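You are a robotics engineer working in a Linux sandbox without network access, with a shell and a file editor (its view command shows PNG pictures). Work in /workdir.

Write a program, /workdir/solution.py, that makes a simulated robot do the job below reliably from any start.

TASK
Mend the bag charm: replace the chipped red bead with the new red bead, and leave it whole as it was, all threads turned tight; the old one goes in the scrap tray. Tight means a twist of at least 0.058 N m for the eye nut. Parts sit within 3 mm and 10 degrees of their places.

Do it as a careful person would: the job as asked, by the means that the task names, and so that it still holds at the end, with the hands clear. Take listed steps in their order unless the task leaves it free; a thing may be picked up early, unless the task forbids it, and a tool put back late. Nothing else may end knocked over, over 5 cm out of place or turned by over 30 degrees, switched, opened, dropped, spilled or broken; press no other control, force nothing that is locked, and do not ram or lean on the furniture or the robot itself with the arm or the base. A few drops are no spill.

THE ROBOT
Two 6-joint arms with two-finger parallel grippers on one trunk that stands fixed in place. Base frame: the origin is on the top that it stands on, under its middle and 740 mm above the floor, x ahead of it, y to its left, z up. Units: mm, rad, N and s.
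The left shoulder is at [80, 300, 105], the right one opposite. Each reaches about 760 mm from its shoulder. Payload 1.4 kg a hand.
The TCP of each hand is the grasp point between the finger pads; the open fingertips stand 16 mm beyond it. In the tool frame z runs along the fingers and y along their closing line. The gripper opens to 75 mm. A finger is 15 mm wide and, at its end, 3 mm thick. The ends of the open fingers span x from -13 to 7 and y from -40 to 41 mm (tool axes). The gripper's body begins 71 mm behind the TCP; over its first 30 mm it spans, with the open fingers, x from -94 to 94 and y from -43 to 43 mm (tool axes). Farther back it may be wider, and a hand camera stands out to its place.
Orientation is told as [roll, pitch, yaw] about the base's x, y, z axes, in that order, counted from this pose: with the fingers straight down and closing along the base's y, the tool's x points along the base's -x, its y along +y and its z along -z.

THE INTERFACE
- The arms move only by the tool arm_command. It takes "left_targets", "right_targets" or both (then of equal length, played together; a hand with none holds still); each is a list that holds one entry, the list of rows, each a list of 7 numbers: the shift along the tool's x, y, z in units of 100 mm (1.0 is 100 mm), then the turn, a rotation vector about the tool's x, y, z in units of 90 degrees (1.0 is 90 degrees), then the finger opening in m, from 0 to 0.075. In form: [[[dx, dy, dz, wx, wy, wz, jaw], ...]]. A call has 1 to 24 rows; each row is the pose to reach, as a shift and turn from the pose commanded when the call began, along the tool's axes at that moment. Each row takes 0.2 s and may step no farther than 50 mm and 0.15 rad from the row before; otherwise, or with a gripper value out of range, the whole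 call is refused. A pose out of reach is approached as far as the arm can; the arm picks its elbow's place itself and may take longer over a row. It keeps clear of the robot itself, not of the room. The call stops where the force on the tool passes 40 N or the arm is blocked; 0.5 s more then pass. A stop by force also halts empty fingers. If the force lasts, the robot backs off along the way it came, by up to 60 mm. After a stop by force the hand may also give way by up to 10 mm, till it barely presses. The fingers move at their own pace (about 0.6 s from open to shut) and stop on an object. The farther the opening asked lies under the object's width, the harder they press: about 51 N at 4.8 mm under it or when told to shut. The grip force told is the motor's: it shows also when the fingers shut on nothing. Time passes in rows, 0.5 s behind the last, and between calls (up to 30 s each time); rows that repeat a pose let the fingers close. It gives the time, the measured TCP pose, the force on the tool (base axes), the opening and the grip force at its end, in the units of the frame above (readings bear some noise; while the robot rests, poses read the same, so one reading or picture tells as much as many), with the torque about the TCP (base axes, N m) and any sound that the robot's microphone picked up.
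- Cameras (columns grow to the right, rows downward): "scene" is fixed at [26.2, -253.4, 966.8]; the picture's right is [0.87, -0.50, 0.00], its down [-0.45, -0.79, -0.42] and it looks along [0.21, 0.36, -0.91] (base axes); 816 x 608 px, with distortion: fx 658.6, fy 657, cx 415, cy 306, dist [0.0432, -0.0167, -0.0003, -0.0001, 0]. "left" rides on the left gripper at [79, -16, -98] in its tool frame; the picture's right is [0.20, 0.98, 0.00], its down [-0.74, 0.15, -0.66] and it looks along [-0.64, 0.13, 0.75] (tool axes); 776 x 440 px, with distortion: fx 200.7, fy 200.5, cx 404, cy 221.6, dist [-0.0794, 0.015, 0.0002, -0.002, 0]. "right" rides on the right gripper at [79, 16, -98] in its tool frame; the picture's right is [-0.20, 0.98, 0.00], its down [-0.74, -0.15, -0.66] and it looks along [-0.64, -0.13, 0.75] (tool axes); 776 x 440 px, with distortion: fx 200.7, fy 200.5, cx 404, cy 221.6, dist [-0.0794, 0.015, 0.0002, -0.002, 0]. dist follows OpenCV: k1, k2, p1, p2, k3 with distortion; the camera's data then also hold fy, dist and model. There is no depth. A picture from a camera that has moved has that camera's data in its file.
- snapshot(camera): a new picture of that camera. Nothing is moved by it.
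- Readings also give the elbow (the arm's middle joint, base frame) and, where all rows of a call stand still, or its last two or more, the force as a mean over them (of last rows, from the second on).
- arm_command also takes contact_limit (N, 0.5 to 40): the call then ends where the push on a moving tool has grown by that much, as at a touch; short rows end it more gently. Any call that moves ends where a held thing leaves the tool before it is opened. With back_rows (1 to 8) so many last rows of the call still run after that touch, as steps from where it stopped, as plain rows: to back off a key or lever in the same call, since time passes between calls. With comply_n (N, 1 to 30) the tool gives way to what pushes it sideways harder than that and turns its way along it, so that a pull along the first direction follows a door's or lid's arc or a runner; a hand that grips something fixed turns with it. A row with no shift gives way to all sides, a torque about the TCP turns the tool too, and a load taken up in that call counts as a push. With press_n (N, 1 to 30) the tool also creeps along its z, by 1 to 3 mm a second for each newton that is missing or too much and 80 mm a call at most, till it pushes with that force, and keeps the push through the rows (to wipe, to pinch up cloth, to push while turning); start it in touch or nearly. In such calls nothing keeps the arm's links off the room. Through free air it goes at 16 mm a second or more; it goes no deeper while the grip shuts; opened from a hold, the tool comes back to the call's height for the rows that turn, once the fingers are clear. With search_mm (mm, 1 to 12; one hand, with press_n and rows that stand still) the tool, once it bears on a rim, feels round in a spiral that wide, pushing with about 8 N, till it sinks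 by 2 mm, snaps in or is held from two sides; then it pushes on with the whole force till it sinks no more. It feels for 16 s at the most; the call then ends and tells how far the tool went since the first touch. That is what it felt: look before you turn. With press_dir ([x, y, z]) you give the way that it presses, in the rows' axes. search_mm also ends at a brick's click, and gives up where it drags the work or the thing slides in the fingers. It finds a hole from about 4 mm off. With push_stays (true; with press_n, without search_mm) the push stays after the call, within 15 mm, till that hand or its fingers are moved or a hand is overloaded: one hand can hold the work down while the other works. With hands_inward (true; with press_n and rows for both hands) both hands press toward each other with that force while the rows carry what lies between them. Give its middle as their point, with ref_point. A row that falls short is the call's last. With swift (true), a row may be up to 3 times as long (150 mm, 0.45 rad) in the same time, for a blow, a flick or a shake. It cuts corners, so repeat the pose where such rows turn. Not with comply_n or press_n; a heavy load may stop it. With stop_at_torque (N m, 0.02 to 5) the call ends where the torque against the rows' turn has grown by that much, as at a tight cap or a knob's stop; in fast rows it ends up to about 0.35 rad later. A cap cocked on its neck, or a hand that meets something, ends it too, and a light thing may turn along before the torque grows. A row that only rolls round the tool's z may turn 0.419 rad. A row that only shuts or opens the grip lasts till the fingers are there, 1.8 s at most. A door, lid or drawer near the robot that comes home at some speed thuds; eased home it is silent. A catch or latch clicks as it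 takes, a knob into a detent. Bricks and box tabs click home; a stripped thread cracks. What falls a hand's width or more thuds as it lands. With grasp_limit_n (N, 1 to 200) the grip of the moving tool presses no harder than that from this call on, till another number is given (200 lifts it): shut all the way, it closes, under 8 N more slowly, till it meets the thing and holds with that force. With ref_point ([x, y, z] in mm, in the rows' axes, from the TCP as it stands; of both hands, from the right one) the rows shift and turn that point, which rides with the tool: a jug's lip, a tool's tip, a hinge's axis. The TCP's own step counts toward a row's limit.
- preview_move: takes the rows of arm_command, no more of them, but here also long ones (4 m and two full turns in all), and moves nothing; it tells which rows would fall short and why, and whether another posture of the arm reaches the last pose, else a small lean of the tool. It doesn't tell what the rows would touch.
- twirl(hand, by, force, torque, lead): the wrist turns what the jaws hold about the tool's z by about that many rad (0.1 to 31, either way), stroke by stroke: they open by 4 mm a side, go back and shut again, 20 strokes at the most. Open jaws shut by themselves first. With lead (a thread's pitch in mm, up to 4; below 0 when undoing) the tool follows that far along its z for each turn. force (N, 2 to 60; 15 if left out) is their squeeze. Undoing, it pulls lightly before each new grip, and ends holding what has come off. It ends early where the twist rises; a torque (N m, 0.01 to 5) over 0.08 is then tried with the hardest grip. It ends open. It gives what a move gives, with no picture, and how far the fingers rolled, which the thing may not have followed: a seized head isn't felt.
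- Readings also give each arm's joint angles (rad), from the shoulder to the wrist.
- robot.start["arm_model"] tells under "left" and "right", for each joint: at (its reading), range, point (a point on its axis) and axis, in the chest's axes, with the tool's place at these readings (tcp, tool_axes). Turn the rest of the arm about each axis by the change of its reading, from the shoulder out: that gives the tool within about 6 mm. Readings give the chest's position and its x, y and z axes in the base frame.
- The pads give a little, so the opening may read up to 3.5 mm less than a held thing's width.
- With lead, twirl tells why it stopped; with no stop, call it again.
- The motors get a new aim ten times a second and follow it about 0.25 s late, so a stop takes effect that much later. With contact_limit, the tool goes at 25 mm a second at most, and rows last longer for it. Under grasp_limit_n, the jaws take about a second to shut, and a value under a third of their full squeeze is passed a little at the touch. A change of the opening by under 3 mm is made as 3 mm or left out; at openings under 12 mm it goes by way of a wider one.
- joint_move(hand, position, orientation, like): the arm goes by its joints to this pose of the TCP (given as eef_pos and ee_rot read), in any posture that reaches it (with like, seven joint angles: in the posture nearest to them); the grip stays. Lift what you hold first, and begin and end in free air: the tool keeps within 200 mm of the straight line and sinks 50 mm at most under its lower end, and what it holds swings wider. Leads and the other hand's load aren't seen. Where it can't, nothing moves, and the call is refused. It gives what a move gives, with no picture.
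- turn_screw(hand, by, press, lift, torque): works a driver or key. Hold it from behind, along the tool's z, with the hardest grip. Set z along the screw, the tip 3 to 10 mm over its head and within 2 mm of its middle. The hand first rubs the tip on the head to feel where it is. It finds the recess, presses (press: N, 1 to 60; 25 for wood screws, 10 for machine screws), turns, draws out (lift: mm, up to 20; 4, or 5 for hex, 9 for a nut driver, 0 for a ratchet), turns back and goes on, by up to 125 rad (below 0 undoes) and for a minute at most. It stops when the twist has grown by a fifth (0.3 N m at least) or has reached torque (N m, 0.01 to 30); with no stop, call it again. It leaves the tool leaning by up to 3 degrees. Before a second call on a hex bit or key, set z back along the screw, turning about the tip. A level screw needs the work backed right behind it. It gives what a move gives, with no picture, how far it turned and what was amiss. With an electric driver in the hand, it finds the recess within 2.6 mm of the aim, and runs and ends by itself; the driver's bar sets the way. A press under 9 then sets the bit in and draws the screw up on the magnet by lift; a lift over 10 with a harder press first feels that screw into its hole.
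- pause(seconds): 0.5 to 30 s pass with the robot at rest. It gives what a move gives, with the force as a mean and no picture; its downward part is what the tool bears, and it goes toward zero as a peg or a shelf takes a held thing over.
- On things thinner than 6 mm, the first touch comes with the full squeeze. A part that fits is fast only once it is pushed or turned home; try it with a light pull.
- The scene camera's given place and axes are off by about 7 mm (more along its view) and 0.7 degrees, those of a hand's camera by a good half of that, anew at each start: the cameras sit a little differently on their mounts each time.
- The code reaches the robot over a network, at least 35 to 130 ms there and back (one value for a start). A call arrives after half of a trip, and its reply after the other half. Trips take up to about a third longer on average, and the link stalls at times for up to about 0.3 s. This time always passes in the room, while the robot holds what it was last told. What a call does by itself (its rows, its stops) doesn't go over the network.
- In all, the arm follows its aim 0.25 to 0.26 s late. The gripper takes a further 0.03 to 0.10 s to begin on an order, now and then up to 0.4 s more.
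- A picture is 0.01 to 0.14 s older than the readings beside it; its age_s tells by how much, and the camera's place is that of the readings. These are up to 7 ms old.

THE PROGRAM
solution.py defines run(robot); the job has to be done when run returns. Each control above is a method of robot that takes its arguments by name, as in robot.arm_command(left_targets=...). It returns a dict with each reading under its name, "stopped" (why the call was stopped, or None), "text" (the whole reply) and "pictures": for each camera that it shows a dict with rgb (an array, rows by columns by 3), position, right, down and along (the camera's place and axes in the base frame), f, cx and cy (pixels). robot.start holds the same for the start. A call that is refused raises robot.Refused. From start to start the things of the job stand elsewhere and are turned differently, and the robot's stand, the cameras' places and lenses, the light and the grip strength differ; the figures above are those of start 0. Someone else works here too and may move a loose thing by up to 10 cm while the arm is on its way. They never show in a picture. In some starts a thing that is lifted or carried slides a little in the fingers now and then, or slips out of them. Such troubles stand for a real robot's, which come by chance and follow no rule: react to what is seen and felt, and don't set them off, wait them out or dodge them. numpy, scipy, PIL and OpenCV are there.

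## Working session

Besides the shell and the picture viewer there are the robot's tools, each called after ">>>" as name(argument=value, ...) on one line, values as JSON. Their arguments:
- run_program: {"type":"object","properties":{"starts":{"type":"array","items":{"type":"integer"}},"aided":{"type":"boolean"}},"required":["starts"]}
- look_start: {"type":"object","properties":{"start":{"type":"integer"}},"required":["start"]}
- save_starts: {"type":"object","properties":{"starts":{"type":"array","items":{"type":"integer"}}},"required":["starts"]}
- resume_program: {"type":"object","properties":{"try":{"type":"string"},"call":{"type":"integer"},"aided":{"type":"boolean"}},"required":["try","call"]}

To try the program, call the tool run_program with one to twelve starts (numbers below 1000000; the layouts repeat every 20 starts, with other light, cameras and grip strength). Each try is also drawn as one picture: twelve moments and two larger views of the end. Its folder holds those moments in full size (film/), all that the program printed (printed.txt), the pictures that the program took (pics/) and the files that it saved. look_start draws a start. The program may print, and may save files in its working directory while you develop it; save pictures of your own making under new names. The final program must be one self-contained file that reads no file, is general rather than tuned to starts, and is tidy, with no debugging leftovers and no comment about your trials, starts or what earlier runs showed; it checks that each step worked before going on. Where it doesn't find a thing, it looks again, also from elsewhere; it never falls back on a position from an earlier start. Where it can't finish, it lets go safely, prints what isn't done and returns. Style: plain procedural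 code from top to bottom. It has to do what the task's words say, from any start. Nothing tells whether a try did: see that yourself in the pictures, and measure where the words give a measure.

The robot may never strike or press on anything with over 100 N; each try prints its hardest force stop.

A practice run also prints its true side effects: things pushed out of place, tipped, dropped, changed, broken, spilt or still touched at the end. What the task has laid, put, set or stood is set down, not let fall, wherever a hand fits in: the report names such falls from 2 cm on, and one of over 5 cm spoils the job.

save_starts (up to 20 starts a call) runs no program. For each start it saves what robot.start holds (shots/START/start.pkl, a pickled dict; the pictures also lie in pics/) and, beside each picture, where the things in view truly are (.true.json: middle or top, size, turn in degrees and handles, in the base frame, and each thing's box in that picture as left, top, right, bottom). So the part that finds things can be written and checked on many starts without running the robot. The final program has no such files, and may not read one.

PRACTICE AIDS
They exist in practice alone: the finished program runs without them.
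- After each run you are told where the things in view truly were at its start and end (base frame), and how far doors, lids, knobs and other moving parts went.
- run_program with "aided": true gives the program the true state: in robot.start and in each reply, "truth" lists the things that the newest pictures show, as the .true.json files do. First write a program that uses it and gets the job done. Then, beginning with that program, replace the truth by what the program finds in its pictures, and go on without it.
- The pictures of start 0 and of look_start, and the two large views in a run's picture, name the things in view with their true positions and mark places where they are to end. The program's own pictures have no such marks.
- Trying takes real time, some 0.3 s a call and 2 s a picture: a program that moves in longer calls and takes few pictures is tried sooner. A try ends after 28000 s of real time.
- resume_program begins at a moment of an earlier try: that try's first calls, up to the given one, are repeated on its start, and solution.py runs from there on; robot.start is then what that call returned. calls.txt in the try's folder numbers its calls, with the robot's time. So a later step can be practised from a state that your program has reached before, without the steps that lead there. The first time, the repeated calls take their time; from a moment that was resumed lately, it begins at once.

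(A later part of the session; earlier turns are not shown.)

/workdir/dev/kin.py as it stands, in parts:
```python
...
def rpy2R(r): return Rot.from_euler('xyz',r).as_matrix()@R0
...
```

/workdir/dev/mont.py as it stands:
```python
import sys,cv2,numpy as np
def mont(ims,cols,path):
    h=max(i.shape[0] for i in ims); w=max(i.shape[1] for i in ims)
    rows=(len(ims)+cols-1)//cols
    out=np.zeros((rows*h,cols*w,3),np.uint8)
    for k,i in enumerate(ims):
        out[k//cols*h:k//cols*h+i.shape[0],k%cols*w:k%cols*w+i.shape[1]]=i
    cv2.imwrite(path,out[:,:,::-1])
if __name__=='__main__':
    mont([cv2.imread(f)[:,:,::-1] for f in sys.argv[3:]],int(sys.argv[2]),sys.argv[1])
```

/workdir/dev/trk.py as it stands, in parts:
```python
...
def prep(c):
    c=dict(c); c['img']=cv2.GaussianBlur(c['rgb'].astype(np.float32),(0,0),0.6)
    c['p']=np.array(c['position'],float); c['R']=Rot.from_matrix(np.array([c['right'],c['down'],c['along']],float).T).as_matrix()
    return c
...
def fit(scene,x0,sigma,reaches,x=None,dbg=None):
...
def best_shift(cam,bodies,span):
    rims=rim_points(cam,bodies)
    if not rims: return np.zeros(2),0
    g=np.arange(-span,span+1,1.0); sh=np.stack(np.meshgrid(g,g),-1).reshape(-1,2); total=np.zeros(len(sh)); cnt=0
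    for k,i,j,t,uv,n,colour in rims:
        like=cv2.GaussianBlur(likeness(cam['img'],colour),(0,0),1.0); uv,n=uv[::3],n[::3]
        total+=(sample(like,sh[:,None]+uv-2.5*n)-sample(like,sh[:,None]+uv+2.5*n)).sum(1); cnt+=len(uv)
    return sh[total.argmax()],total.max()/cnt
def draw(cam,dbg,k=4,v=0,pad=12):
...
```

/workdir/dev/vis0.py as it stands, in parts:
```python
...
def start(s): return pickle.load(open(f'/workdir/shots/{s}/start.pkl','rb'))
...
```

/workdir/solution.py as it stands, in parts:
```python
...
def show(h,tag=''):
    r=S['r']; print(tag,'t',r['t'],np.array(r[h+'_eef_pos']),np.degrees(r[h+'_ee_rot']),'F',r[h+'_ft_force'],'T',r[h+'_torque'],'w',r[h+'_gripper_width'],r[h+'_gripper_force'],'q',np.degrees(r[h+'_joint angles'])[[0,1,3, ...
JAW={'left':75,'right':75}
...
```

View /tmp/a.png

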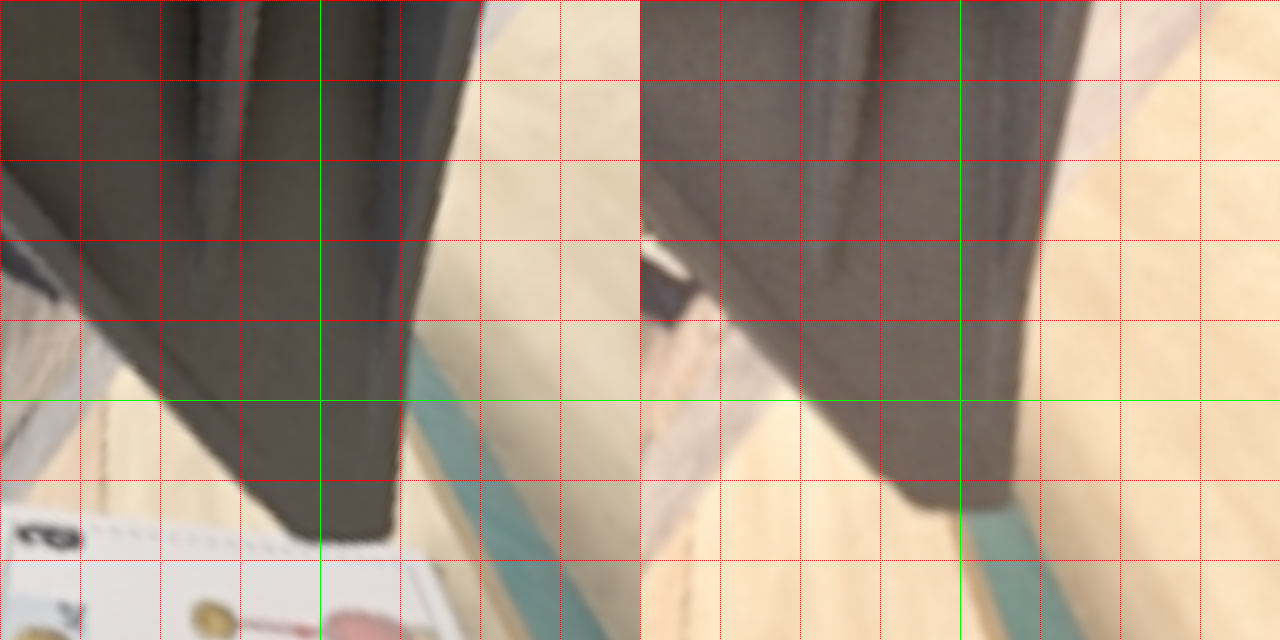

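```bash
cd /workdir/dev; cat > t6.py <<'E'
from vis0 import *
from kin import *
from trk import *
G=dict(t0=2.4,xf=-4.5,t1=6.0,t2=3,y0=0,ch=0.8,yi=0.0)
def tips(G,w):
    B=[]
    for s in(-1,1):
        pts=[(7,0,16-G['ch']),(7,G['t0'],16-G['ch']),(7-G['ch'],0,16),(7-G['ch'],G['t0']-.4,16),(G['xf'],0,16),(G['xf'],G['t0']-.4,16),(8.3,G['yi'],4),(8.3,G['t1'],4),(-17,G['yi'],4),(-17,G['t2'],4)]
        B.append((np.array([[x,s*(w/2+y+G['y0']),z] for x,y,z in pts]),'dark'))
        B.append((np.array([[x,s*(w/2+y),z] for x,y,z in [(9,-2,4.5),(9,9,4.5),(-20,-2,4.5),(-20,9,4.5),(9,-2,-20),(9,20,-20)]],float),None))
    return B
data=[]
for s in range(20):
  st=start(s)
  for h in ['left','right']:
    c=prep(st['pictures'][h]); R=rpy2R(st[h+'_ee_rot']); p=np.array(st[h+'_eef_pos'])
    data.append((c,R.T@(c['p']-p),R.T@c['R'],st[h+'_gripper_width']))
g=np.array(list(G.values()),float); keys=list(G)
for it in range(3):
    II=0;ee=0;xs=[];sh_=[];ims=[]
    for c,pm,Rm,w in data:
        B=tips(dict(zip(keys,g)),w)
        sh,sc=best_shift(c,[((X-pm)@Rm,col) for X,col in B],14)
        x0=-Rm@np.r_[sh/c['f']*135,0]
        dbg=[]
        x,share,cov=fit(lambda x:[(c,[((X-pm-x)@Rm,col) for X,col in B])],np.zeros(3),[3]*3,[4,2.5,1.5,1.5],x=x0,dbg=dbg)
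        xs.append(x); sh_.append([v[0] for v in share.values()])
        if len(ims)<8: ims.append(draw(c,dbg,5,pad=6))
        x2,share,cov=fit(lambda x:[(c,[((X-pm-x[:3])@Rm,col) for X,col in tips(dict(zip(keys,x[3:])),w)])],np.r_[0,0,0,g],[3]*3+[.5]*len(g),[1.5],x=np.r_[x,g])
        I=np.linalg.inv(cov[3:,3:]); II=II+I-np.eye(len(g))/.25; ee=ee+I@(x2[3:]-g)
    g=g+np.linalg.solve(II+np.diag([1,1,1,1,1e4,1,1]),ee); xs=np.array(xs)
    print({k:round(float(v),2) for k,v in zip(keys,g)},'mean',xs[::2].mean(0),xs[1::2].mean(0),'sd',xs.std(0),'share',np.min(sh_),np.mean(sh_))
print(xs[[0,1,18,19]])
mont(ims,2,'/tmp/a.png')
E
python3 t6.py
```

```text
{'t0': 2.04, 'xf': -4.31, 't1': 4.59, 't2': 3.0, 'y0': -0.0, 'ch': 1.26, 'yi': 0.26} mean [0.22 0.83 0.  ] [2.07 1.22 0.44] sd [3.43 2.24 3.23] share 0.0 0.6894111196733099
{'t0': 2.08, 'xf': -4.17, 't1': 3.84, 't2': 3.0, 'y0': -0.0, 'ch': 1.32, 'yi': 0.27} mean [-0.12  0.78 -0.31] [1.28 0.95 0.82] sd [3.17 2.28 2.89] share 0.0 0.7820589499546153
{'t0': 2.12, 'xf': -4.09, 't1': 3.48, 't2': 3.0, 'y0': -0.0, 'ch': 1.32, 'yi': 0.23} mean [-0.25  0.81 -0.29] [1.23 0.94 0.62] sd [3.34 2.28 2.99] share 0.0 0.8173813651757793
[[-2.77  1.71 -1.05]
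 [ 2.3  -1.33 -2.02]
 [ 0.25  0.95  4.41]
 [-0.86 -3.26  1.71]]
```

View /tmp/a.png

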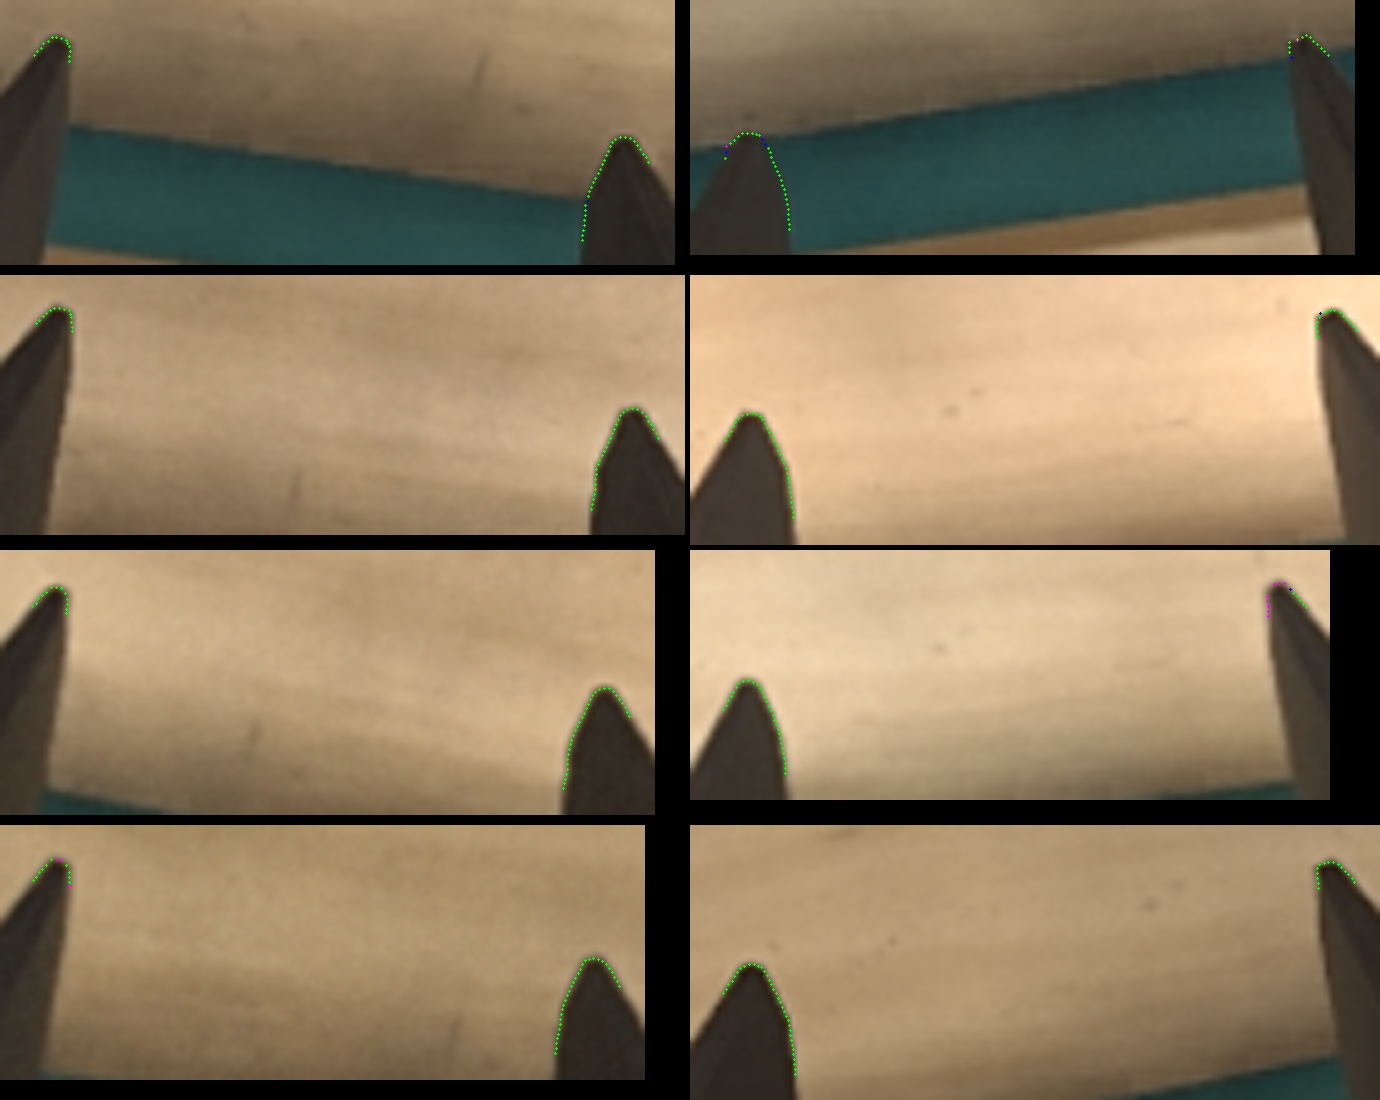

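```bash
cd /workdir/dev; cat > c1.py <<'E'
import cv2
import numpy as np
from scipy.spatial.transform import Rotation

HANDS = ("left", "right")
JOINTS = [0, 1, 3, 4, 5, 6]
FINGERS_DOWN = np.diag([-1.0, 1.0, -1.0])
UP = np.array([0.0, 0.0, 1.0])
DEG = np.pi / 180

# Spread of the arm's errors: joint zeros, base tilt, base shift, then the play of the moment.
PLAY = np.r_[[0.9] * 3, [0.25 * DEG] * 3]
ERROR_SPREAD = np.r_[1 * DEG, 1.5 * DEG, 1.5 * DEG, [3 * DEG] * 3, [1 * DEG] * 3, [15.0] * 3, PLAY]

job = {}
arms = {}


# ---------------------------------------------------------------- shapes

def turn(vector):
    return cv2.Rodrigues(np.asarray(vector, float))[0]


def turn_of(matrix):
    return Rotation.from_matrix(matrix).as_rotvec()


def wrap(angle, period=2 * np.pi):
    return (angle + period / 2) % period - period / 2


def unit(vector):
    return vector / (np.linalg.norm(vector, axis=-1, keepdims=True) + 1e-12)


def heading(yaw):
    return np.array([np.cos(yaw), np.sin(yaw), 0.0])


def attitude(yaw, tilt):
    """Tool axes with the fingers leaning from straight down toward the heading yaw."""
    return turn(UP * yaw) @ turn([0, -tilt, 0]) @ FINGERS_DOWN


def lathe(profile, sides=32):
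    a = np.arange(sides) * 2 * np.pi / sides
    return np.concatenate([np.c_[r * np.cos(a), r * np.sin(a), np.full(sides, z)] for r, z in profile])


def bead_shape(width, height):
    a = np.linspace(-1, 1, 11) * np.arcsin(height / width)
    return lathe(zip(width / 2 * np.cos(a), width / 2 * np.sin(a)))


def box_shape(length, width, *heights):
    return np.array([[x * length / 2, y * width / 2, z] for x in (-1, 1) for y in (-1, 1) for z in heights])


def finger_shapes(opening, colour=None):
    """Each fingertip and, never matched but hiding what lies behind, the rest of that finger."""
    tip = [(7, 0, 14.7), (7, 2.1, 14.7), (5.7, 0, 16), (5.7, 1.7, 16), (-4.1, 0, 16), (-4.1, 1.7, 16),
           (8.3, 0.2, 4), (8.3, 3.5, 4), (-17, 0.2, 4), (-17, 3, 4)]
    rest = [(8.5, -0.5, 5), (8.5, 5, 5), (-17, -0.5, 5), (-17, 5, 5),
            (22, -0.5, -60), (22, 36, -60), (-55, -0.5, -40), (-55, 12, -40)]
    return [(np.array([[x, side * (opening / 2 + y), z] for x, y, z in points]), shade)
            for points, shade in ((tip, colour), (rest, None)) for side in (-1, 1)]


HOLDER = ([(box_shape(79.7, 119.8, 0.5, 6.7), "teal")]
          + [(lathe([(3.5, 6.7), (3.5, 7.1)], 16) + [x, y, 0], "steel") for x in (-28, 28) for y in (-48, 48)]
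          + [(box_shape(39.5, 39.5, 6.7, 32), None), (box_shape(39.5, 39.5, 32.5), "steel")])
SOCKET = np.array([0.0, 0.0, 25.0])
KEPT_BEADS = [(bead_shape(20.7, 17) + 49.2 * UP, "brown"), (bead_shape(23.5, 19.9) + 68.2 * UP, "teal"),
              (bead_shape(17.7, 9) + 83.1 * UP, "brass")]
RING = lathe([(9 + 1.5 * np.cos(a), 1.5 * np.sin(a)) for a in np.linspace(-1.57, 1.57, 5)])[:, [0, 2, 1]]
# Shapes are given about the point that the fingers take: a bead's middle, the middle of the nut's eye.
PARTS = {
    "chipped bead": dict(width=27, foot=11.3, seat=98.8, shapes=[(bead_shape(26.9, 22.6), "red")]),
    "new bead": dict(width=27, foot=11.3, seat=98.8, shapes=[(bead_shape(26.9, 22.6), "red")]),
    "spacer": dict(width=18, foot=4.5, seat=115.0, shapes=[(bead_shape(17.7, 9), "brass")]),
    "cream bead": dict(width=21, foot=7.8, seat=127.5, shapes=[(bead_shape(21.1, 15.4), "cream")]),
    "eye nut": dict(width=3, foot=21.7, seat=157.5,
                    shapes=[(lathe([(7.4, -21.7), (7.4, -10)]), "brass"), (RING, "brass")]),
}


# ---------------------------------------------------------------- pictures

def pixels(cam, points):
    """Picture places of points given in the camera's own axes."""
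    x, y = points[..., 0] / points[..., 2], points[..., 1] / points[..., 2]
    k1, k2, p1, p2, k3 = cam["dist"]
    r2 = x * x + y * y
    gain = 1 + r2 * (k1 + r2 * (k2 + r2 * k3))
    return np.stack([cam["f"] * (x * gain + 2 * p1 * x * y + p2 * (r2 + 2 * x * x)) + cam["cx"],
                     cam["fy"] * (y * gain + p1 * (r2 + 2 * y * y) + 2 * p2 * x * y) + cam["cy"]], -1)


def sight_line(cam, pixel):
    lens = np.array([[cam["f"], 0, cam["cx"]], [0, cam["fy"], cam["cy"]], [0, 0, 1]])
    flat = cv2.undistortPoints(np.array([[pixel]], float), lens, np.array(cam["dist"], float))[0, 0]
    return unit(np.r_[flat, 1])


def seen_from(cam, bodies):
    return [((points - cam["p"]) @ cam["R"], colour) for points, colour in bodies]


def placed(bodies, p, R):
    return [(points @ R.T + p, colour) for points, colour in bodies]


def sample(image, places):
    places = places.astype(np.float32)
    return cv2.remap(image, places[..., 0], places[..., 1], cv2.INTER_CUBIC, borderMode=cv2.BORDER_REPLICATE)


def balanced(rgb):
    """The picture with exposure and colour cast levelled on the wooden bench."""
    image = cv2.GaussianBlur(rgb.astype(np.float32), (0, 0), 0.6)
    r, g, b = image[:len(image) // 2:3, ::3].reshape(-1, 3).T
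    wood = (g > 70) & (r < 250) & (r > 1.06 * g) & (r < 1.34 * g) & (b > 0.62 * g) & (b < 0.88 * g)
    if wood.sum() < 300:
        return image
    return image * np.float32([190 / np.median(r[wood]), 160 / np.median(g[wood]), 120 / np.median(b[wood])])


def ramp(value, zero, one):
    return np.clip((value - zero) / (one - zero), 0, 1)


def likeness(rgb, colour):
    r, g, b = rgb[..., 0], rgb[..., 1], rgb[..., 2]
    total = r + g + b + 15
    warm, yellow = (r - g) / total, (g - b) / total
    if colour == "teal":
        return ramp(-warm, 0, 0.04)
    if colour == "red":
        return ramp(warm, 0.13, 0.22) * ramp(yellow, 0.12, 0.07) * ramp(r, 40, 70)
    if colour == "brass":
        return ramp(yellow, 0.11, 0.16) * ramp(warm, 0.26, 0.2)
    if colour == "cream":
        return ramp(warm + yellow, 0.15, 0.115) * ramp(-warm, 0.02, 0) * ramp(total, 170, 240)
    if colour == "steel":
        return ramp(abs(warm + yellow), 0.09, 0.05) * ramp(total, 200, 300)
    if colour == "brown":
        return ramp(warm, 0.08, 0.12) * ramp(r, 150, 120)
    return ramp(np.maximum(r, g), 115, 85) * ramp(abs(warm), 0.12, 0.08)


def outlines(cam, bodies):
    """Points along the free outline of each convex body (camera's axes; later ones hide earlier ones)."""
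    flats = [(points[:, :2] / np.maximum(points[:, 2:], 1) * cam["f"]).astype(np.float32) for points, _ in bodies]
    hulls = [cv2.convexHull(flat, returnPoints=False)[:, 0] for flat in flats]
    height, width = cam["image"].shape[:2]
    found = []
    for body, (points, colour) in enumerate(bodies):
        if colour is None or points[:, 2].min() < 20:
            continue
        a, b = hulls[body], np.roll(hulls[body], -1)
        sides = flats[body][b] - flats[body][a]
        run = np.r_[0, np.cumsum(np.linalg.norm(sides, axis=1) + 1e-6)]
        stations = np.arange(0.5, run[-1], max(1.0, run[-1] / 150))
        side = np.searchsorted(run, stations) - 1
        share = (stations - run[side]) / np.diff(run)[side]
        a, b = a[side], b[side]
        flat = flats[body][a] + share[:, None] * sides[side]
        free = np.linalg.norm(flat, axis=1) < 2 * cam["f"]
        for other in range(body + 1, len(bodies)):
            corners = flats[other][hulls[other]]
            outward = unit((np.roll(corners, -1, 0) - corners)[:, ::-1] * [1, -1])
            free &= (flat @ outward.T - (corners * outward).sum(1)).max(1) > 1.5
        share = (share * points[a, 2] / (share * points[a, 2] + (1 - share) * points[b, 2]))[:, None]
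        spots = points[a] + share * (points[b] - points[a])
        places = pixels(cam, spots)
        normals = unit(pixels(cam, spots + 0.01 * (points[b] - points[a])) - places)[:, ::-1] * [1, -1]
        free &= (places > 3).all(1) & (places < [width - 4, height - 4]).all(1)
        if free.any():
            found.append(dict(body=body, colour=colour, a=a[free], b=b[free], share=share[free],
                              places=places[free], normals=normals[free]))
    return found


def nearest_edges(cam, line, reach):
    """For each outline point: how far along its normal an edge of that colour lies, and how clear it is."""
    steps = np.arange(-reach - 2.5, reach + 2.51, 0.5)
    across = line["places"][:, None] + steps[None, :, None] * line["normals"][:, None]
    along = 0.7 * (line["normals"][:, ::-1] * [1, -1])[:, None]
    colours = (sample(cam["image"], across + along) + sample(cam["image"], across - along)) / 2
    jump = np.linalg.norm(colours[:, 6:-2] - colours[:, 2:-6], axis=2)
    like = likeness(colours, line["colour"])
    own = np.maximum(like[:, :-8], like[:, 1:-7]) * (1 - 0.8 * np.minimum(like[:, 8:], like[:, 7:-1]))
    before, here, after = jump[:, :-2], jump[:, 1:-1], jump[:, 2:]
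    score = here / (here + 25) * own[:, 1:-1] * (here >= before) * (here > after)
    score = score * np.exp(-0.3 * (steps[5:-5] / reach) ** 2)
    best = np.arange(len(score)), score.argmax(1)
    bend = np.minimum(before[best] - 2 * here[best] + after[best], -1e-6)
    clear = score[best] > 0.15
    return (steps[5:-5][best[1]] + 0.25 * (before[best] - after[best]) / bend) * clear, score[best] * clear


def fit_outlines(scene, start, reaches):
    """Fit unknowns (each counted in its own spread) so that the outlines of scene(x) lie on picture edges.

    scene(x) lists (camera, bodies in its axes). Gives x, its covariance and, for each (view, body),
    the numbers of outline points that matched and that were tried.
    """
    x = np.array(start, float)
    eye = np.eye(len(x))
    for reach in reaches:
        views = scene(x)
        lines = [dict(line, view=k) for k, view in enumerate(views) for line in outlines(*view)]
        if not lines:
            return x, eye, {}

        def along_normals(state):
            out = []
            for line in lines:
                cam, bodies = state[line["view"]]
                points = bodies[line["body"]][0]
                spots = points[line["a"]] + line["share"] * (points[line["b"]] - points[line["a"]])
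                out.append((pixels(cam, spots) * line["normals"]).sum(1))
            return np.concatenate(out)

        edges = [nearest_edges(views[line["view"]][0], line, reach) for line in lines]
        gap, weight = (np.concatenate(column) for column in zip(*edges))
        now = along_normals(views)
        slope = np.stack([(along_normals(scene(x + 1e-4 * e)) - now) * 1e4 for e in eye], 1)
        step = np.zeros(len(x))
        for scale in np.geomspace(reach, max(0.35, reach / 5), 8):
            trust = 4 * weight / (1 + ((slope @ step - gap) / scale) ** 2) ** 2
            stiffness = slope.T @ (slope * trust[:, None]) + eye
            step = np.linalg.solve(stiffness, slope.T @ (trust * gap) - x)
        x = x + step
    matched = np.split((weight > 0) & (abs(slope @ step - gap) < 0.8), np.cumsum([len(e[0]) for e in edges])[:-1])
    job["last_fit"] = (views, lines, edges, matched)  #DEV
    return x, np.linalg.inv(stiffness), {(l["view"], l["body"]): (m.sum(), len(m)) for l, m in zip(lines, matched)}


def matched_share(matches, view, bodies):
    counts = np.sum([(0, 1)] + [matches.get((view, body), (0, 0)) for body in bodies], 0)
    return counts[0] / counts[1]


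def best_shift(cam, bodies, span):
    """The shift in pixels that lays the outlines best on their colours, and how well (0 to 1)."""
    grid = np.arange(-span, span + 1.0, max(1, span // 20))
    shifts = np.stack(np.meshgrid(grid, grid), -1).reshape(-1, 1, 2)
    total, count = np.zeros(len(shifts)), 1
    maps = cam.setdefault("maps", {})
    for line in outlines(cam, bodies):
        if line["colour"] not in maps:
            maps[line["colour"]] = cv2.GaussianBlur(likeness(cam["image"], line["colour"]), (0, 0), 1.0)
        like, places, normals = maps[line["colour"]], shifts + line["places"][::2], 2.2 * line["normals"][::2]
        total += (sample(like, places - normals) - sample(like, places + normals)).sum(1)
        count += len(normals)
    return shifts[total.argmax(), 0], total.max() / count


# ---------------------------------------------------------------- arms

def read_pose(hand):
    reading = job["reading"]
    return (np.array(reading[hand + "_eef_pos"], float),
            Rotation.from_euler("xyz", reading[hand + "_ee_rot"]).as_matrix() @ FINGERS_DOWN)


def read_joints(hand):
    return np.array(job["reading"][hand + "_joint angles"])[JOINTS]


def opening(hand):
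    return job["reading"][hand + "_gripper_width"]


def set_up_arm(hand):
    model, chest = job["reading"]["arm_model"][hand], np.array(job["reading"]["chest position"])
    picture = job["reading"]["pictures"][hand]
    p, R = read_pose(hand)
    lens_axes = Rotation.from_matrix(np.array([picture[k] for k in ("right", "down", "along")]).T).as_matrix()
    arms[hand] = dict(
        at=np.array(model["at"])[JOINTS], range=np.array(model["range"])[JOINTS],
        points=np.array(model["point"])[JOINTS] + chest, axes=unit(np.array(model["axis"])[JOINTS]),
        tcp=p, tool=R, lens=R.T @ (picture["position"] - p), lens_axes=R.T @ lens_axes,
        error=np.zeros(18), doubt=np.diag(ERROR_SPREAD ** 2), jaw=75.0, held=None)


def links(hand, q):
    """Joint places and axes, and the tool's pose, at these joint angles."""
    arm = arms[hand]
    R, shift, points, axes = np.eye(3), np.zeros(3), [], []
    for point, axis, angle in zip(arm["points"], arm["axes"], q - arm["at"]):
        points.append(R @ point + shift)
        axes.append(R @ axis)
        R = R @ turn(axis * angle)
        shift = points[-1] - R @ point
    return np.array(points), np.array(axes), R @ arm["tcp"] + shift, R @ arm["tool"]


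def posture(hand, p, R, q=None):
    """Joint angles for a read pose, and the room left to the nearest joint limit (below 0: out of reach)."""
    arm = arms[hand]
    if q is None:
        q = np.array([0, 0, 1.7, 1.1, 1.57, 0])
        q[0] = arm["axes"][0, 2] * bearing(hand, p)
    for _ in range(25):
        points, axes, tcp, tool = links(hand, q)
        miss = np.r_[p - tcp, 200 * cv2.Rodrigues(R @ tool.T)[0][:, 0]]
        if np.linalg.norm(miss) < 0.05:
            stretch = q[2] - 15 * DEG
            return q, min(stretch, (q - arm["range"][:, 0]).min(), (arm["range"][:, 1] - q).min())
        slope = np.c_[np.cross(axes, tcp - points), 200 * axes].T
        step = np.linalg.solve(slope.T @ slope + 25 * np.eye(6), slope.T @ miss)
        q = q + step * min(1, 0.5 / abs(step).max())
    return q, -1.0


def bearing(hand, p):
    x, y = p[:2] - arms[hand]["points"][0, :2]
    return np.arctan2(y, x)


def error_map(hand, q):
    """How the arm's errors shift and turn the tool at these joint angles."""
    points, axes, tcp, _ = links(hand, q)
    points, axes = np.r_[points, [[250, 0, 100]] * 3], np.r_[axes, np.eye(3)]
    return np.c_[np.c_[np.cross(axes, tcp - points), axes].T, np.eye(6)[:, :3], np.eye(6)]


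def pose(hand):
    """Where the tool truly is, as far as is known."""
    p, R = read_pose(hand)
    error = error_map(hand, read_joints(hand)) @ arms[hand]["error"]
    return p + error[:3], turn(error[3:]) @ R


def as_read(hand, p, R, q=None):
    """What the readings have to be for a true pose, with the joint angles and their room."""
    read_p, read_R = p, R
    for _ in range(3):
        q, room = posture(hand, read_p, read_R, q)
        error = error_map(hand, q) @ arms[hand]["error"]
        read_p, read_R = p - error[:3], turn(-error[3:]) @ R
    return read_p, read_R, q, room


def take_reading(reply):
    """Keep the new readings; the further an arm went, the less its last look says about its play."""
    before = {hand: read_pose(hand) for hand in HANDS}
    job["reading"] = reply
    for hand in HANDS:
        p, R = read_pose(hand)
        way = np.linalg.norm(p - before[hand][0]) + 150 * np.linalg.norm(turn_of(R @ before[hand][1].T))
        keep = np.r_[np.ones(12), [np.exp(-way / 40)] * 6]
        arm = arms[hand]
        arm["error"] = arm["error"] * keep
        arm["doubt"] = arm["doubt"] * np.outer(keep, keep) + np.diag((1 - keep ** 2) * ERROR_SPREAD ** 2)


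def send(hand, goals, jaw=None, pace=35.0, rest=0, **options):
    """Run the tool through read poses at pace mm a row; gives why the robot stopped, or None."""
    arm = arms[hand]
    if jaw is not None:
        arm["jaw"] = float(jaw)
    way = [read_pose(hand)]
    for p, R in goals:
        p0, R0 = way[-1]
        spin = turn_of(R @ R0.T)
        count = max(1, int(np.ceil(max(np.linalg.norm(p - p0), 280 * np.linalg.norm(spin)) / pace)))
        way += [(p0 + (p - p0) * k / count, turn(spin * k / count) @ R0) for k in range(1, count + 1)]
    way += [way[-1]] * rest
    for first in range(0, len(way) - 1, 24):
        p0, R0 = way[first]
        rows = [[*(R0.T @ (p - p0) / 100), *(turn_of(R0.T @ R) / (np.pi / 2)), arm["jaw"] / 1000]
                for p, R in way[first + 1:first + 25]]
        reply = job["robot"].arm_command(**{hand + "_targets": [np.array(rows).tolist()]}, **options)
        take_reading(reply)
        dev_call(hand, reply)  #DEV
        if reply["stopped"]:
            return reply["stopped"]
    return None


def move(hand, goals, **options):
    """Run the tool through true poses."""
    q, reads = read_joints(hand), []
    for p, R in goals:
        read_p, read_R, q, _ = as_read(hand, p, R, q)
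        reads.append((read_p, read_R))
    return send(hand, reads, **options)


def set_jaw(hand, width, **options):
    return send(hand, [read_pose(hand)], jaw=width, **options)


def settle(hand, p, R, within=0.6, tries=6):
    """Work off the joints' friction until the tool stands at a true pose."""
    for _ in range(tries):
        now_p, now_R = pose(hand)
        if np.linalg.norm(now_p - p) < within and np.linalg.norm(turn_of(R @ now_R.T)) < 0.8 * DEG:
            return True
        move(hand, [(p, R)], pace=15)
    return False


# ---------------------------------------------------------------- looking

def picture(hand):
    cam = dict(job["robot"].snapshot(camera=hand)["pictures"][hand])
    dev_picture(hand, cam)  #DEV
    cam["image"] = balanced(cam["rgb"])
    return mounted(cam, hand, *pose(hand))


def mounted(cam, hand, p, R):
    return dict(cam, p=p + R @ arms[hand]["lens"], R=R @ arms[hand]["lens_axes"])


def own_fingers(hand, colour=None):
    """The hand's fingers in the axes of its own camera."""
    arm = arms[hand]
    return seen_from(dict(p=arm["lens"], R=arm["lens_axes"]), finger_shapes(opening(hand), colour))


def fit_lens_to_fingers(hand, cam):
    """Find from the two fingertips how the camera sits on its mount."""
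    fingers = own_fingers(hand, "dark")
    rows, gaps = [], []
    for tip, rest in ((fingers[0], fingers[2]), (fingers[1], fingers[3])):
        shift, _ = best_shift(cam, [tip, rest], 18)
        point = tip[0][0]
        rows.append(np.stack([pixels(cam, point + e) - pixels(cam, point) for e in np.eye(3)], 1))
        gaps.append(shift)
    start = np.linalg.lstsq(np.vstack(rows), np.concatenate(gaps), rcond=None)[0]

    def scene(x):
        return [(cam, placed(fingers, 4 * x[:3], turn(UP * x[3] * 0.3 * DEG)))]

    x, _, matches = fit_outlines(scene, np.r_[start / 4, 0], [3, 2, 1.5, 1.5])
    dev_fit("fingers", 4 * x[:3], matches)  #DEV
    if min(matched_share(matches, 0, [0]), matched_share(matches, 0, [1])) < 0.6 or abs(x[:3]).max() > 3.5:
        return False
    arm = arms[hand]
    arm["lens_axes"] = arm["lens_axes"] @ turn(-UP * x[3] * 0.3 * DEG)
    arm["lens"] = arm["lens"] - arm["lens_axes"] @ (4 * x[:3])
    return True


def on_plane(cam, height, xs, ys):
    """The picture as seen from above on a level plane, with the mask of what it covers."""
    x, y = np.meshgrid(xs, ys, indexing="ij")
    points = (np.stack([x, y, np.full(x.shape, float(height))], -1) - cam["p"]) @ cam["R"]
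    ahead = points[..., 2] > 0.45 * np.linalg.norm(points, axis=-1)
    places = pixels(cam, np.where(ahead[..., None], points, UP))
    inside = ahead & (places > 0).all(-1) & (places < np.array(cam["image"].shape[1::-1]) - 1).all(-1)
    return sample(cam["image"], places), inside


def rectangle_mask(length, width, yaw, cell, size):
    g = (np.arange(size) - size // 2) * cell
    x, y = np.meshgrid(g, g, indexing="ij")
    u, v = x * np.cos(yaw) + y * np.sin(yaw), y * np.cos(yaw) - x * np.sin(yaw)
    return ((abs(u) <= length / 2) & (abs(v) <= width / 2)).astype(np.float32)


def best_rectangle(like, xs, ys, length, width, rim):
    """Middle, yaw and score of the rectangle that the map fills best, with a clear rim round it."""
    cell = xs[1] - xs[0]
    size = int((np.hypot(length, width) + 3 * rim) / cell) | 1
    best = None, 0.0, -np.inf
    for yaw in np.arange(-90, 90, 4) * DEG:
        inner = rectangle_mask(length, width, yaw, cell, size)
        outer = rectangle_mask(length + 2 * rim, width + 2 * rim, yaw, cell, size) - inner
        score = cv2.filter2D(like, -1, inner / inner.sum() - outer / outer.sum(), borderType=cv2.BORDER_CONSTANT)
        i, j = np.unravel_index(score.argmax(), score.shape)
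        if score[i, j] > best[2]:
            best = np.array([xs[i], ys[j], 0.0]), yaw, score[i, j]
    return best


def spot_holder(cam):
    xs, ys = np.arange(60, 520, 3.0), np.arange(-400, 400, 3.0)
    image, inside = on_plane(cam, 5, xs, ys)
    return best_rectangle(np.float32(likeness(image, "teal") * inside), xs, ys, 80, 120, 15)


def bar_pose(lean=None):
    """Origin and axes of the frame in which heights along the bar are told."""
    lean = job["lean"] if lean is None else lean
    R = turn([lean[0], lean[1], 0])
    return job["holder"] + SOCKET - R @ SOCKET + lean[2] * UP, R


def on_bar(height):
    p, R = bar_pose()
    return p + R[:, 2] * height


def charm_bodies(lean=None):
    threaded = [(points + PARTS[name]["seat"] * UP, colour)
                for name in job["threaded"] for points, colour in PARTS[name]["shapes"]]
    return placed(HOLDER, job["holder"], turn(UP * job["holder_yaw"])) + placed(KEPT_BEADS + threaded, *bar_pose(lean))


def hand_bodies(hand, p, R):
    """What the hand hides: the part in it and its fingers."""
    held = arms[hand]["held"]
    bodies = placed(PARTS[held["name"]]["shapes"], held["p"], held["R"]) if held else []
    return placed([(points, None) for points, _ in bodies] + finger_shapes(opening(hand)), p, R)


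def look(hand, lift=0.3):
    """Take a picture and, where it shows the holder, learn the arm's errors and the bar's lean from it."""
    arm = arms[hand]
    cam = picture(hand)
    cam["fixed"] = False
    p, R = read_pose(hand)
    effect = error_map(hand, read_joints(hand))
    doubt = arm["doubt"] + np.diag(np.r_[np.zeros(12), (0.4 * PLAY) ** 2])
    spread = np.linalg.cholesky(effect @ doubt @ effect.T)
    known = effect @ arm["error"]
    hidden = seen_from(cam, hand_bodies(hand, *pose(hand)))
    lean_spread = np.array([0.8 * DEG, 0.8 * DEG, lift])

    def camera(x):
        error = known + spread @ x[:6]
        return mounted(cam, hand, p + error[:3], turn(error[3:]) @ R)

    def scene(x):
        return [(cam, seen_from(camera(x), charm_bodies(x[6:] * lean_spread)) + hidden)]

    def plate_place(x):
        return pixels(cam, scene(x)[0][1][0][0].mean(0))

    x = np.r_[np.zeros(6), job["lean"][:2] / lean_spread[:2], 0]
    if scene(x)[0][1][0][0][:, 2].min() < 20:
        return cam
    slope = np.stack([plate_place(x + 0.01 * e) - plate_place(x) for e in np.eye(9)], 1) / 0.01
    span = int(np.clip(3 * np.linalg.norm(slope), 5, 60))
    if span > 8:
        bodies = [(points, colour if colour in ("teal", "red") else None) for points, colour in scene(x)[0][1]]
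        x += np.linalg.pinv(slope) @ best_shift(cam, bodies, span)[0]
    x, cover, matches = fit_outlines(scene, x, [8, 5, 3, 2, 1.5, 1.5] if span > 8 else [4, 2.5, 1.5, 1.5])
    dev_fit("look " + hand, np.r_[x[:6], x[6:8] * 0.8, x[8] * lift], matches)  #DEV
    details = matched_share(matches, 0, range(1, len(HOLDER) + len(KEPT_BEADS)))
    if matches.get((0, 0), (0, 0))[0] < 40 or matched_share(matches, 0, [0]) < 0.6 or details < 0.35:
        return cam
    gain = doubt @ effect.T @ np.linalg.inv(spread).T
    arm["error"] = arm["error"] + gain @ x[:6]
    arm["doubt"] = doubt - gain @ (np.eye(6) - cover[:6, :6]) @ gain.T
    job["lean"] = x[6:] * lean_spread
    return dict(camera(x), fixed=True)
E
cat > devtools.py <<'E'


# ---------------------------------------------------------------- DEV
import pickle, time
np.set_printoptions(precision=2, suppress=True, linewidth=220)
DEVLOG = []
DEV = dict(n=0, verbose=1, save=1, fits=0)
def say(*a):
    print('[%6.1f c%d]' % (job['reading'].get('t', 0), DEV['n']), *a)
def show(hand, tag=''):
    r = job['reading']; p, R = pose(hand)
    yaw = np.degrees(np.arctan2(R[1, 1], R[0, 1])) - 90
    say(tag, hand[0], 'p', (p - job.get('holder', 0)).round(1), 'yaw %.1f tilt %.1f' % (yaw, np.degrees(np.arcsin(-R[2, 0]))), 'F', r[hand + '_ft_force'], 'T', r[hand + '_torque'], 'w', r[hand + '_gripper_width'], r[hand + '_gripper_force'], r['stopped'] or '')
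def dev_call(hand, reply):
    DEV['n'] += 1
    extra = [l for l in reply['text'].split('\n') if not l.startswith(('t:', 'left', 'right', 'chest'))]
    if extra: say('TEXT', extra)
    if DEV['verbose'] > 1: show(hand, '  .')
def dev_picture(hand, cam):
    DEV['n'] += 1
    import copy
    DEVLOG.append(dict(n=DEV['n'], hand=hand, cam={k: v for k, v in cam.items() if k != 'rgb'}, png=cv2.imencode('.png', cam['rgb'])[1],
        job=copy.deepcopy({k: v for k, v in job.items() if k not in ('robot', 'last_fit', 'reading', 'views')}), arms=copy.deepcopy(arms),
        reading={k: v for k, v in job['reading'].items() if k not in ('pictures', 'text')}))
def overlay(k=4, pad=14):
    views, lines, edges, matched = job['last_fit']; out = []
    for v, (cam, _) in enumerate(views):
        L = [(l, e, m) for l, e, m in zip(lines, edges, matched) if l['view'] == v]
        if not L: continue
        pts = np.concatenate([l['places'] for l, _, _ in L]); lo = np.maximum(pts.min(0).astype(int) - pad, 0); hi = pts.max(0).astype(int) + pad
        kk = min(8, 520 / (hi - lo).max())
        im = cv2.resize(np.ascontiguousarray(cam['rgb'][lo[1]:hi[1], lo[0]:hi[0]]), None, fx=kk, fy=kk, interpolation=cv2.INTER_CUBIC)
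        for l, e, m in L:
            for u, w, g in zip(l['places'], e[1], m):
                cv2.circle(im, tuple(np.round((u - lo + 0.5) * kk - 0.5).astype(int)), 1, (0, 255, 0) if g else (0, 0, 255) if w == 0 else (255, 0, 255), -1)
        o = np.zeros((520, max(im.shape[1], 200), 3), np.uint8); o[:im.shape[0], :im.shape[1]] = im[:520][::-1, ::-1]; out.append(o)
    return np.hstack(out)
def dev_fit(tag, x, matches):
    if DEV['verbose']: say('FIT', tag, np.array(x), ' '.join('%d.%d:%d/%d' % (*k, *v) for k, v in matches.items()) if not tag.startswith('look') else '%s %.2f' % (tuple(int(v) for v in matches.get((0, 0), (0, 0))), matched_share(matches, 0, range(1, 10))))
    if DEV['save'] and matches:
        DEV['fits'] += 1
        cv2.imwrite('fit_%04d_%03d_%s.jpg' % (DEV['n'], DEV['fits'], tag.replace(' ', '_')), overlay()[:, :, ::-1])
def dump():
    pickle.dump(DEVLOG, open('log.pkl', 'wb'))
E
cat > e3.py <<'E'
def watch_pose(hand, dist=170, off=45*DEG, tilt=35*DEG, height=185):
    tip=job['holder']+144*UP
    b=bearing(hand,tip); side=1 if hand=='left' else -1
    R=attitude(b+side*(off+12*DEG),tilt)
    lens=job['holder']-dist*heading(b)+height*UP
    return lens-R@arms[hand]['lens'],R
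def begin(robot):
    job.update(robot=robot,reading=robot.start,lean=np.zeros(3),threaded=['chipped bead','spacer','cream bead','eye nut'])
    for h in HANDS: set_up_arm(h)
    for h,s in zip(HANDS,(1,-1)):
        p,R=pose(h)
        move(h,[(p+[-40,0,40],attitude(0,8*DEG)),(np.array([270,s*230,190.]),attitude(-s*55*DEG,10*DEG))],rest=1)
        cam=picture(h); say('lens',fit_lens_to_fingers(h,cam))
        if 'holder' not in job:
            c,yaw,sc=spot_holder(mounted(cam,h,*pose(h))); say('holder',c,np.degrees(yaw),sc)
            job['holder'],job['holder_yaw']=c,yaw
        look(h)
def grip_pose(point,R,G): return point-R@G,R
def run(robot):
  try:
    begin(robot)
    h='left'; C=job['holder']; b=bearing(h,C); T=20*DEG; G=np.array([1,0,12.5])
    move('right',[watch_pose('right')]); look('right'); show('right')
    yaw=job['holder_yaw']-90*DEG
    move(h,[(pose(h)[0]*[1,1,0]+[0,0,215],attitude(b,25*DEG)),grip_pose(C+195*UP,attitude(b,25*DEG),G)],jaw=35); look(h)
    move(h,[grip_pose(C+180*UP,attitude(yaw,T),G)]); look(h)
    z=157.5
    move(h,[grip_pose(on_bar(z),attitude(yaw,T),G)],pace=10); look(h)
    settle(h,*grip_pose(on_bar(z),attitude(yaw,T),G)); show(h,'settled')
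    look(h); picture('right')
    set_jaw(h,0,grasp_limit_n=25,rest=3); show(h,'shut')
    look(h); picture('right')
    for k in range(1,13):
        a=yaw+(k*2 if k<9 else 16+(k-8)*18.5)*DEG
        P,R=grip_pose(on_bar(z),attitude(a,T),G)
        p0,R0=grip_pose(on_bar(z),attitude(yaw+((k-1)*2 if k<10 else 16+(k-9)*18.5)*DEG,T),G)
        r0=as_read(h,p0,R0); r1=as_read(h,P,R); pr,Rr=read_pose(h)
        send(h,[(pr+r1[0]-r0[0],r1[1]@r0[1].T@Rr)],pace=15,rest=3); show(h,'turn %.0f'%np.degrees(a))
    look(h); picture('right')
    set_jaw(h,35); show(h,'open'); look(h); picture('right')
    move(h,[grip_pose(on_bar(z),attitude(yaw+a*DEG,T),G) for a in (60,30,0)]); show(h,'back'); look(h); picture('right')
    settle(h,*grip_pose(on_bar(z),attitude(yaw,T),G)); show(h,'settled')
  finally:
    dump()
E
cat c1.py devtools.py e3.py > ../solution.py
```

```text
(no output)
```

>>> run_program(starts=[3])

```text
start 3: the program ran to its end; ended at 50 s after 45 calls; force stops 0; side effects: none; picture: runs/005_start3/film.png
truly, at the start (base frame, mm): wooden bead middle [255.0, 100.0, 50.0], turned -90.0 degrees; turquoise bead middle [255.0, 100.0, 69.0], turned -90.0 degrees; brass spacer bead middle [255.0, 100.0, 83.0], turned -90.0 degrees; red bead middle [273.0, -17.0, 16.0], turned -89.0 degrees; brass spacer bead middle [255.0, 100.0, 115.0], turned -90.0 degrees; cream bead middle [255.0, 100.0, 128.0], turned -90.0 degrees; eye nut middle [255.0, 100.0, 152.0], turned -90.0 degrees; chipped red bead middle [255.0, 100.0, 99.0], turned -90.0 degrees; charm scrap top [280.0, -160.0, 4.0], turned -90.0 degrees; bead sorting tray middle [285.0, 295.0, 5.0], turned -90.0 degrees; scrap tray middle [280.0, -160.0, 9.0], turned -90.0 degrees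; charm bar middle [255.0, 100.0, 80.0], turned -90.0 degrees; leaflet middle [627.0, 100.0, 203.0], turned -90.0 degrees; new bead tray middle [273.0, -17.0, 5.0], turned -89.0 degrees
truly, at the end (base frame, mm): wooden bead middle [255.0, 100.0, 50.0], turned -87.0 degrees; turquoise bead middle [255.0, 100.0, 69.0], turned -87.0 degrees; brass spacer bead middle [255.0, 100.0, 83.0], turned -86.0 degrees; red bead middle [273.0, -17.0, 16.0], turned -89.0 degrees; brass spacer bead middle [255.0, 100.0, 115.0], turned -85.0 degrees; cream bead middle [255.0, 100.0, 128.0], turned -85.0 degrees; eye nut middle [255.0, 100.0, 152.0], turned -1.0 degrees; chipped red bead middle [255.0, 100.0, 99.0], turned -86.0 degrees; charm scrap top [280.0, -160.0, 4.0], turned -90.0 degrees; charm bar middle [255.0, 100.0, 80.0], turned -88.0 degrees; new bead tray middle [273.0, -17.0, 5.0], turned -89.0 degrees; scrap tray middle [280.0, -160.0, 9.0], turned -90.0 degrees; bead sorting tray middle [285.0, 295.0, 5.0], turned -90.0 degrees; leaflet middle [627.0, 100.0, 203.0], turned -90.0 degrees
8] settled l p [ -0.4   3.7 169.5] yaw -88.1 tilt 20.0 F [-1.2, 1.1, -0.9] T [-0.03, -0.03, -0.02] w 35.0 0.1 
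[  18.1 c19] FIT look left [-0.3  -0.33 -0.19  0.11 -0.25 -0.08  0.07 -0.16 -0.03] (137, 139) 0.84
[  20.8 c21] shut l p [ -0.5   3.6 169.4] yaw -88.1 tilt 20.0 F [-0.1, 0.9, 0.2] T [0.03, -0.02, -0.01] w 3.0 26.9 
[  20.8 c22] FIT look left [-0.08 -0.23 -0.23 -0.06 -0.03  0.13  0.1  -0.08 -0.1 ] (137, 139) 0.83
[  22.5 c24] turn -86 l p [ -0.4   3.5 169.3] yaw -86.3 tilt 20.0 F [1.0, -0.3, -0.1] T [0.0, 0.01, -0.03] w 3.0 27.2 
[  23.9 c25] turn -84 l p [ -0.2   3.4 169.5] yaw -84.7 tilt 20.0 F [1.6, -1.3, 0.4] T [0.02, -0.04, -0.07] w 3.0 26.8 
[  25.3 c26] turn -82 l p [ -0.8   3.5 169.4] yaw -82.7 tilt 20.2 F [0.5, -0.1, 0.7] T [0.01, 0.02, -0.08] w 3.0 27.3 
[  26.7 c27] turn -80 l p [ -0.8   3.3 169.6] yaw -80.5 tilt 20.2 F [0.3, 1.4, -0.2] T [-0.02, 0.02, -0.1] w 3.0 27.7 
[  28.1 c28] turn -78 l p [ -0.9   3.8 169.6] yaw -78.5 tilt 20.2 F [2.2, -0.5, 0.5] T [0.02, 0.0, -0.07] w 3.0 27.2 
[  29.5 c29] turn -76 l p [ -0.7   3.7 169.6] yaw -76.8 tilt 20.1 F [-1.0, 0.7, 0.2] T [0.0, 0.0, -0.06] w 3.0 27.6 
[  30.9 c30] turn -74 l p [ -1.    3.5 169.6] yaw -74.5 tilt 20.1 F [0.9, 0.5, -0.7] T [-0.04, -0.06, -0.08] w 3.0 27.1 
[  32.3 c31] turn -72 l p [ -0.6   3.7 169.7] yaw -72.7 tilt 20.0 F [0.1, -0.2, -1.0] T [-0.01, -0.03, -0.06] w 3.0 27.1 
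[  34.9 c32] turn -54 l p [ -2.    3.3 169.9] yaw -53.8 tilt 20.2 F [1.2, -1.2, 1.4] T [0.04, 0.04, -0.05] w 3.0 27.2 
[  37.5 c33] turn -35 l p [ -2.7   2.6 169.6] yaw -35.3 tilt 20.3 F [0.6, 0.6, 0.2] T [0.01, 0.01, -0.11] w 3.0 26.7 
[  40.1 c34] turn -16 l p [ -3.1   1.8 169.8] yaw -16.8 tilt 20.4 F [1.2, 0.2, -1.3] T [-0.08, -0.02, -0.07] w 3.0 27.2 
[  42.7 c35] turn 2 l p [ -3.1   0.9 169.7] yaw 1.6 tilt 20.4 F [-1.0, 0.9, 0.1] T [-0.05, 0.04, -0.05] w 3.0 27.6 
[  42.7 c36] FIT look left [-1.09 -0.76  0.29  0.73  0.34  0.08 -0.2   0.09 -0.12] (137, 140) 0.88
[  44.0 c38] open l p [ -4.4  -0.  170. ] yaw 1.9 tilt 20.2 F [-0.9, 1.4, -0.7] T [-0.02, 0.02, -0.07] w 35.0 0.0 
[  44.0 c39] FIT look left [ 0.12 -0.26  0.14  0.09 -0.39 -0.15  0.01  0.07 -0.2 ] (138, 140) 0.86
[  47.9 c41] back l p [  1.2   4.8 169.3] yaw -87.3 tilt 19.6 F [-1.3, 1.1, -1.2] T [0.04, -0.07, 0.06] w 35.0 0.2 
[  47.9 c42] FIT look left [ 0.04 -0.17 -0.14  0.13 -0.38 -0.38  0.08 -0.04 -0.12] (136, 139) 0.83
[  50.1 c45] settled l p [ -0.5   2.9 169.7] yaw -88.1 tilt 20.1 F [-0.4, -0.5, 0.8] T [0.01, 0.0, -0.05] w 35.0 0.0
```

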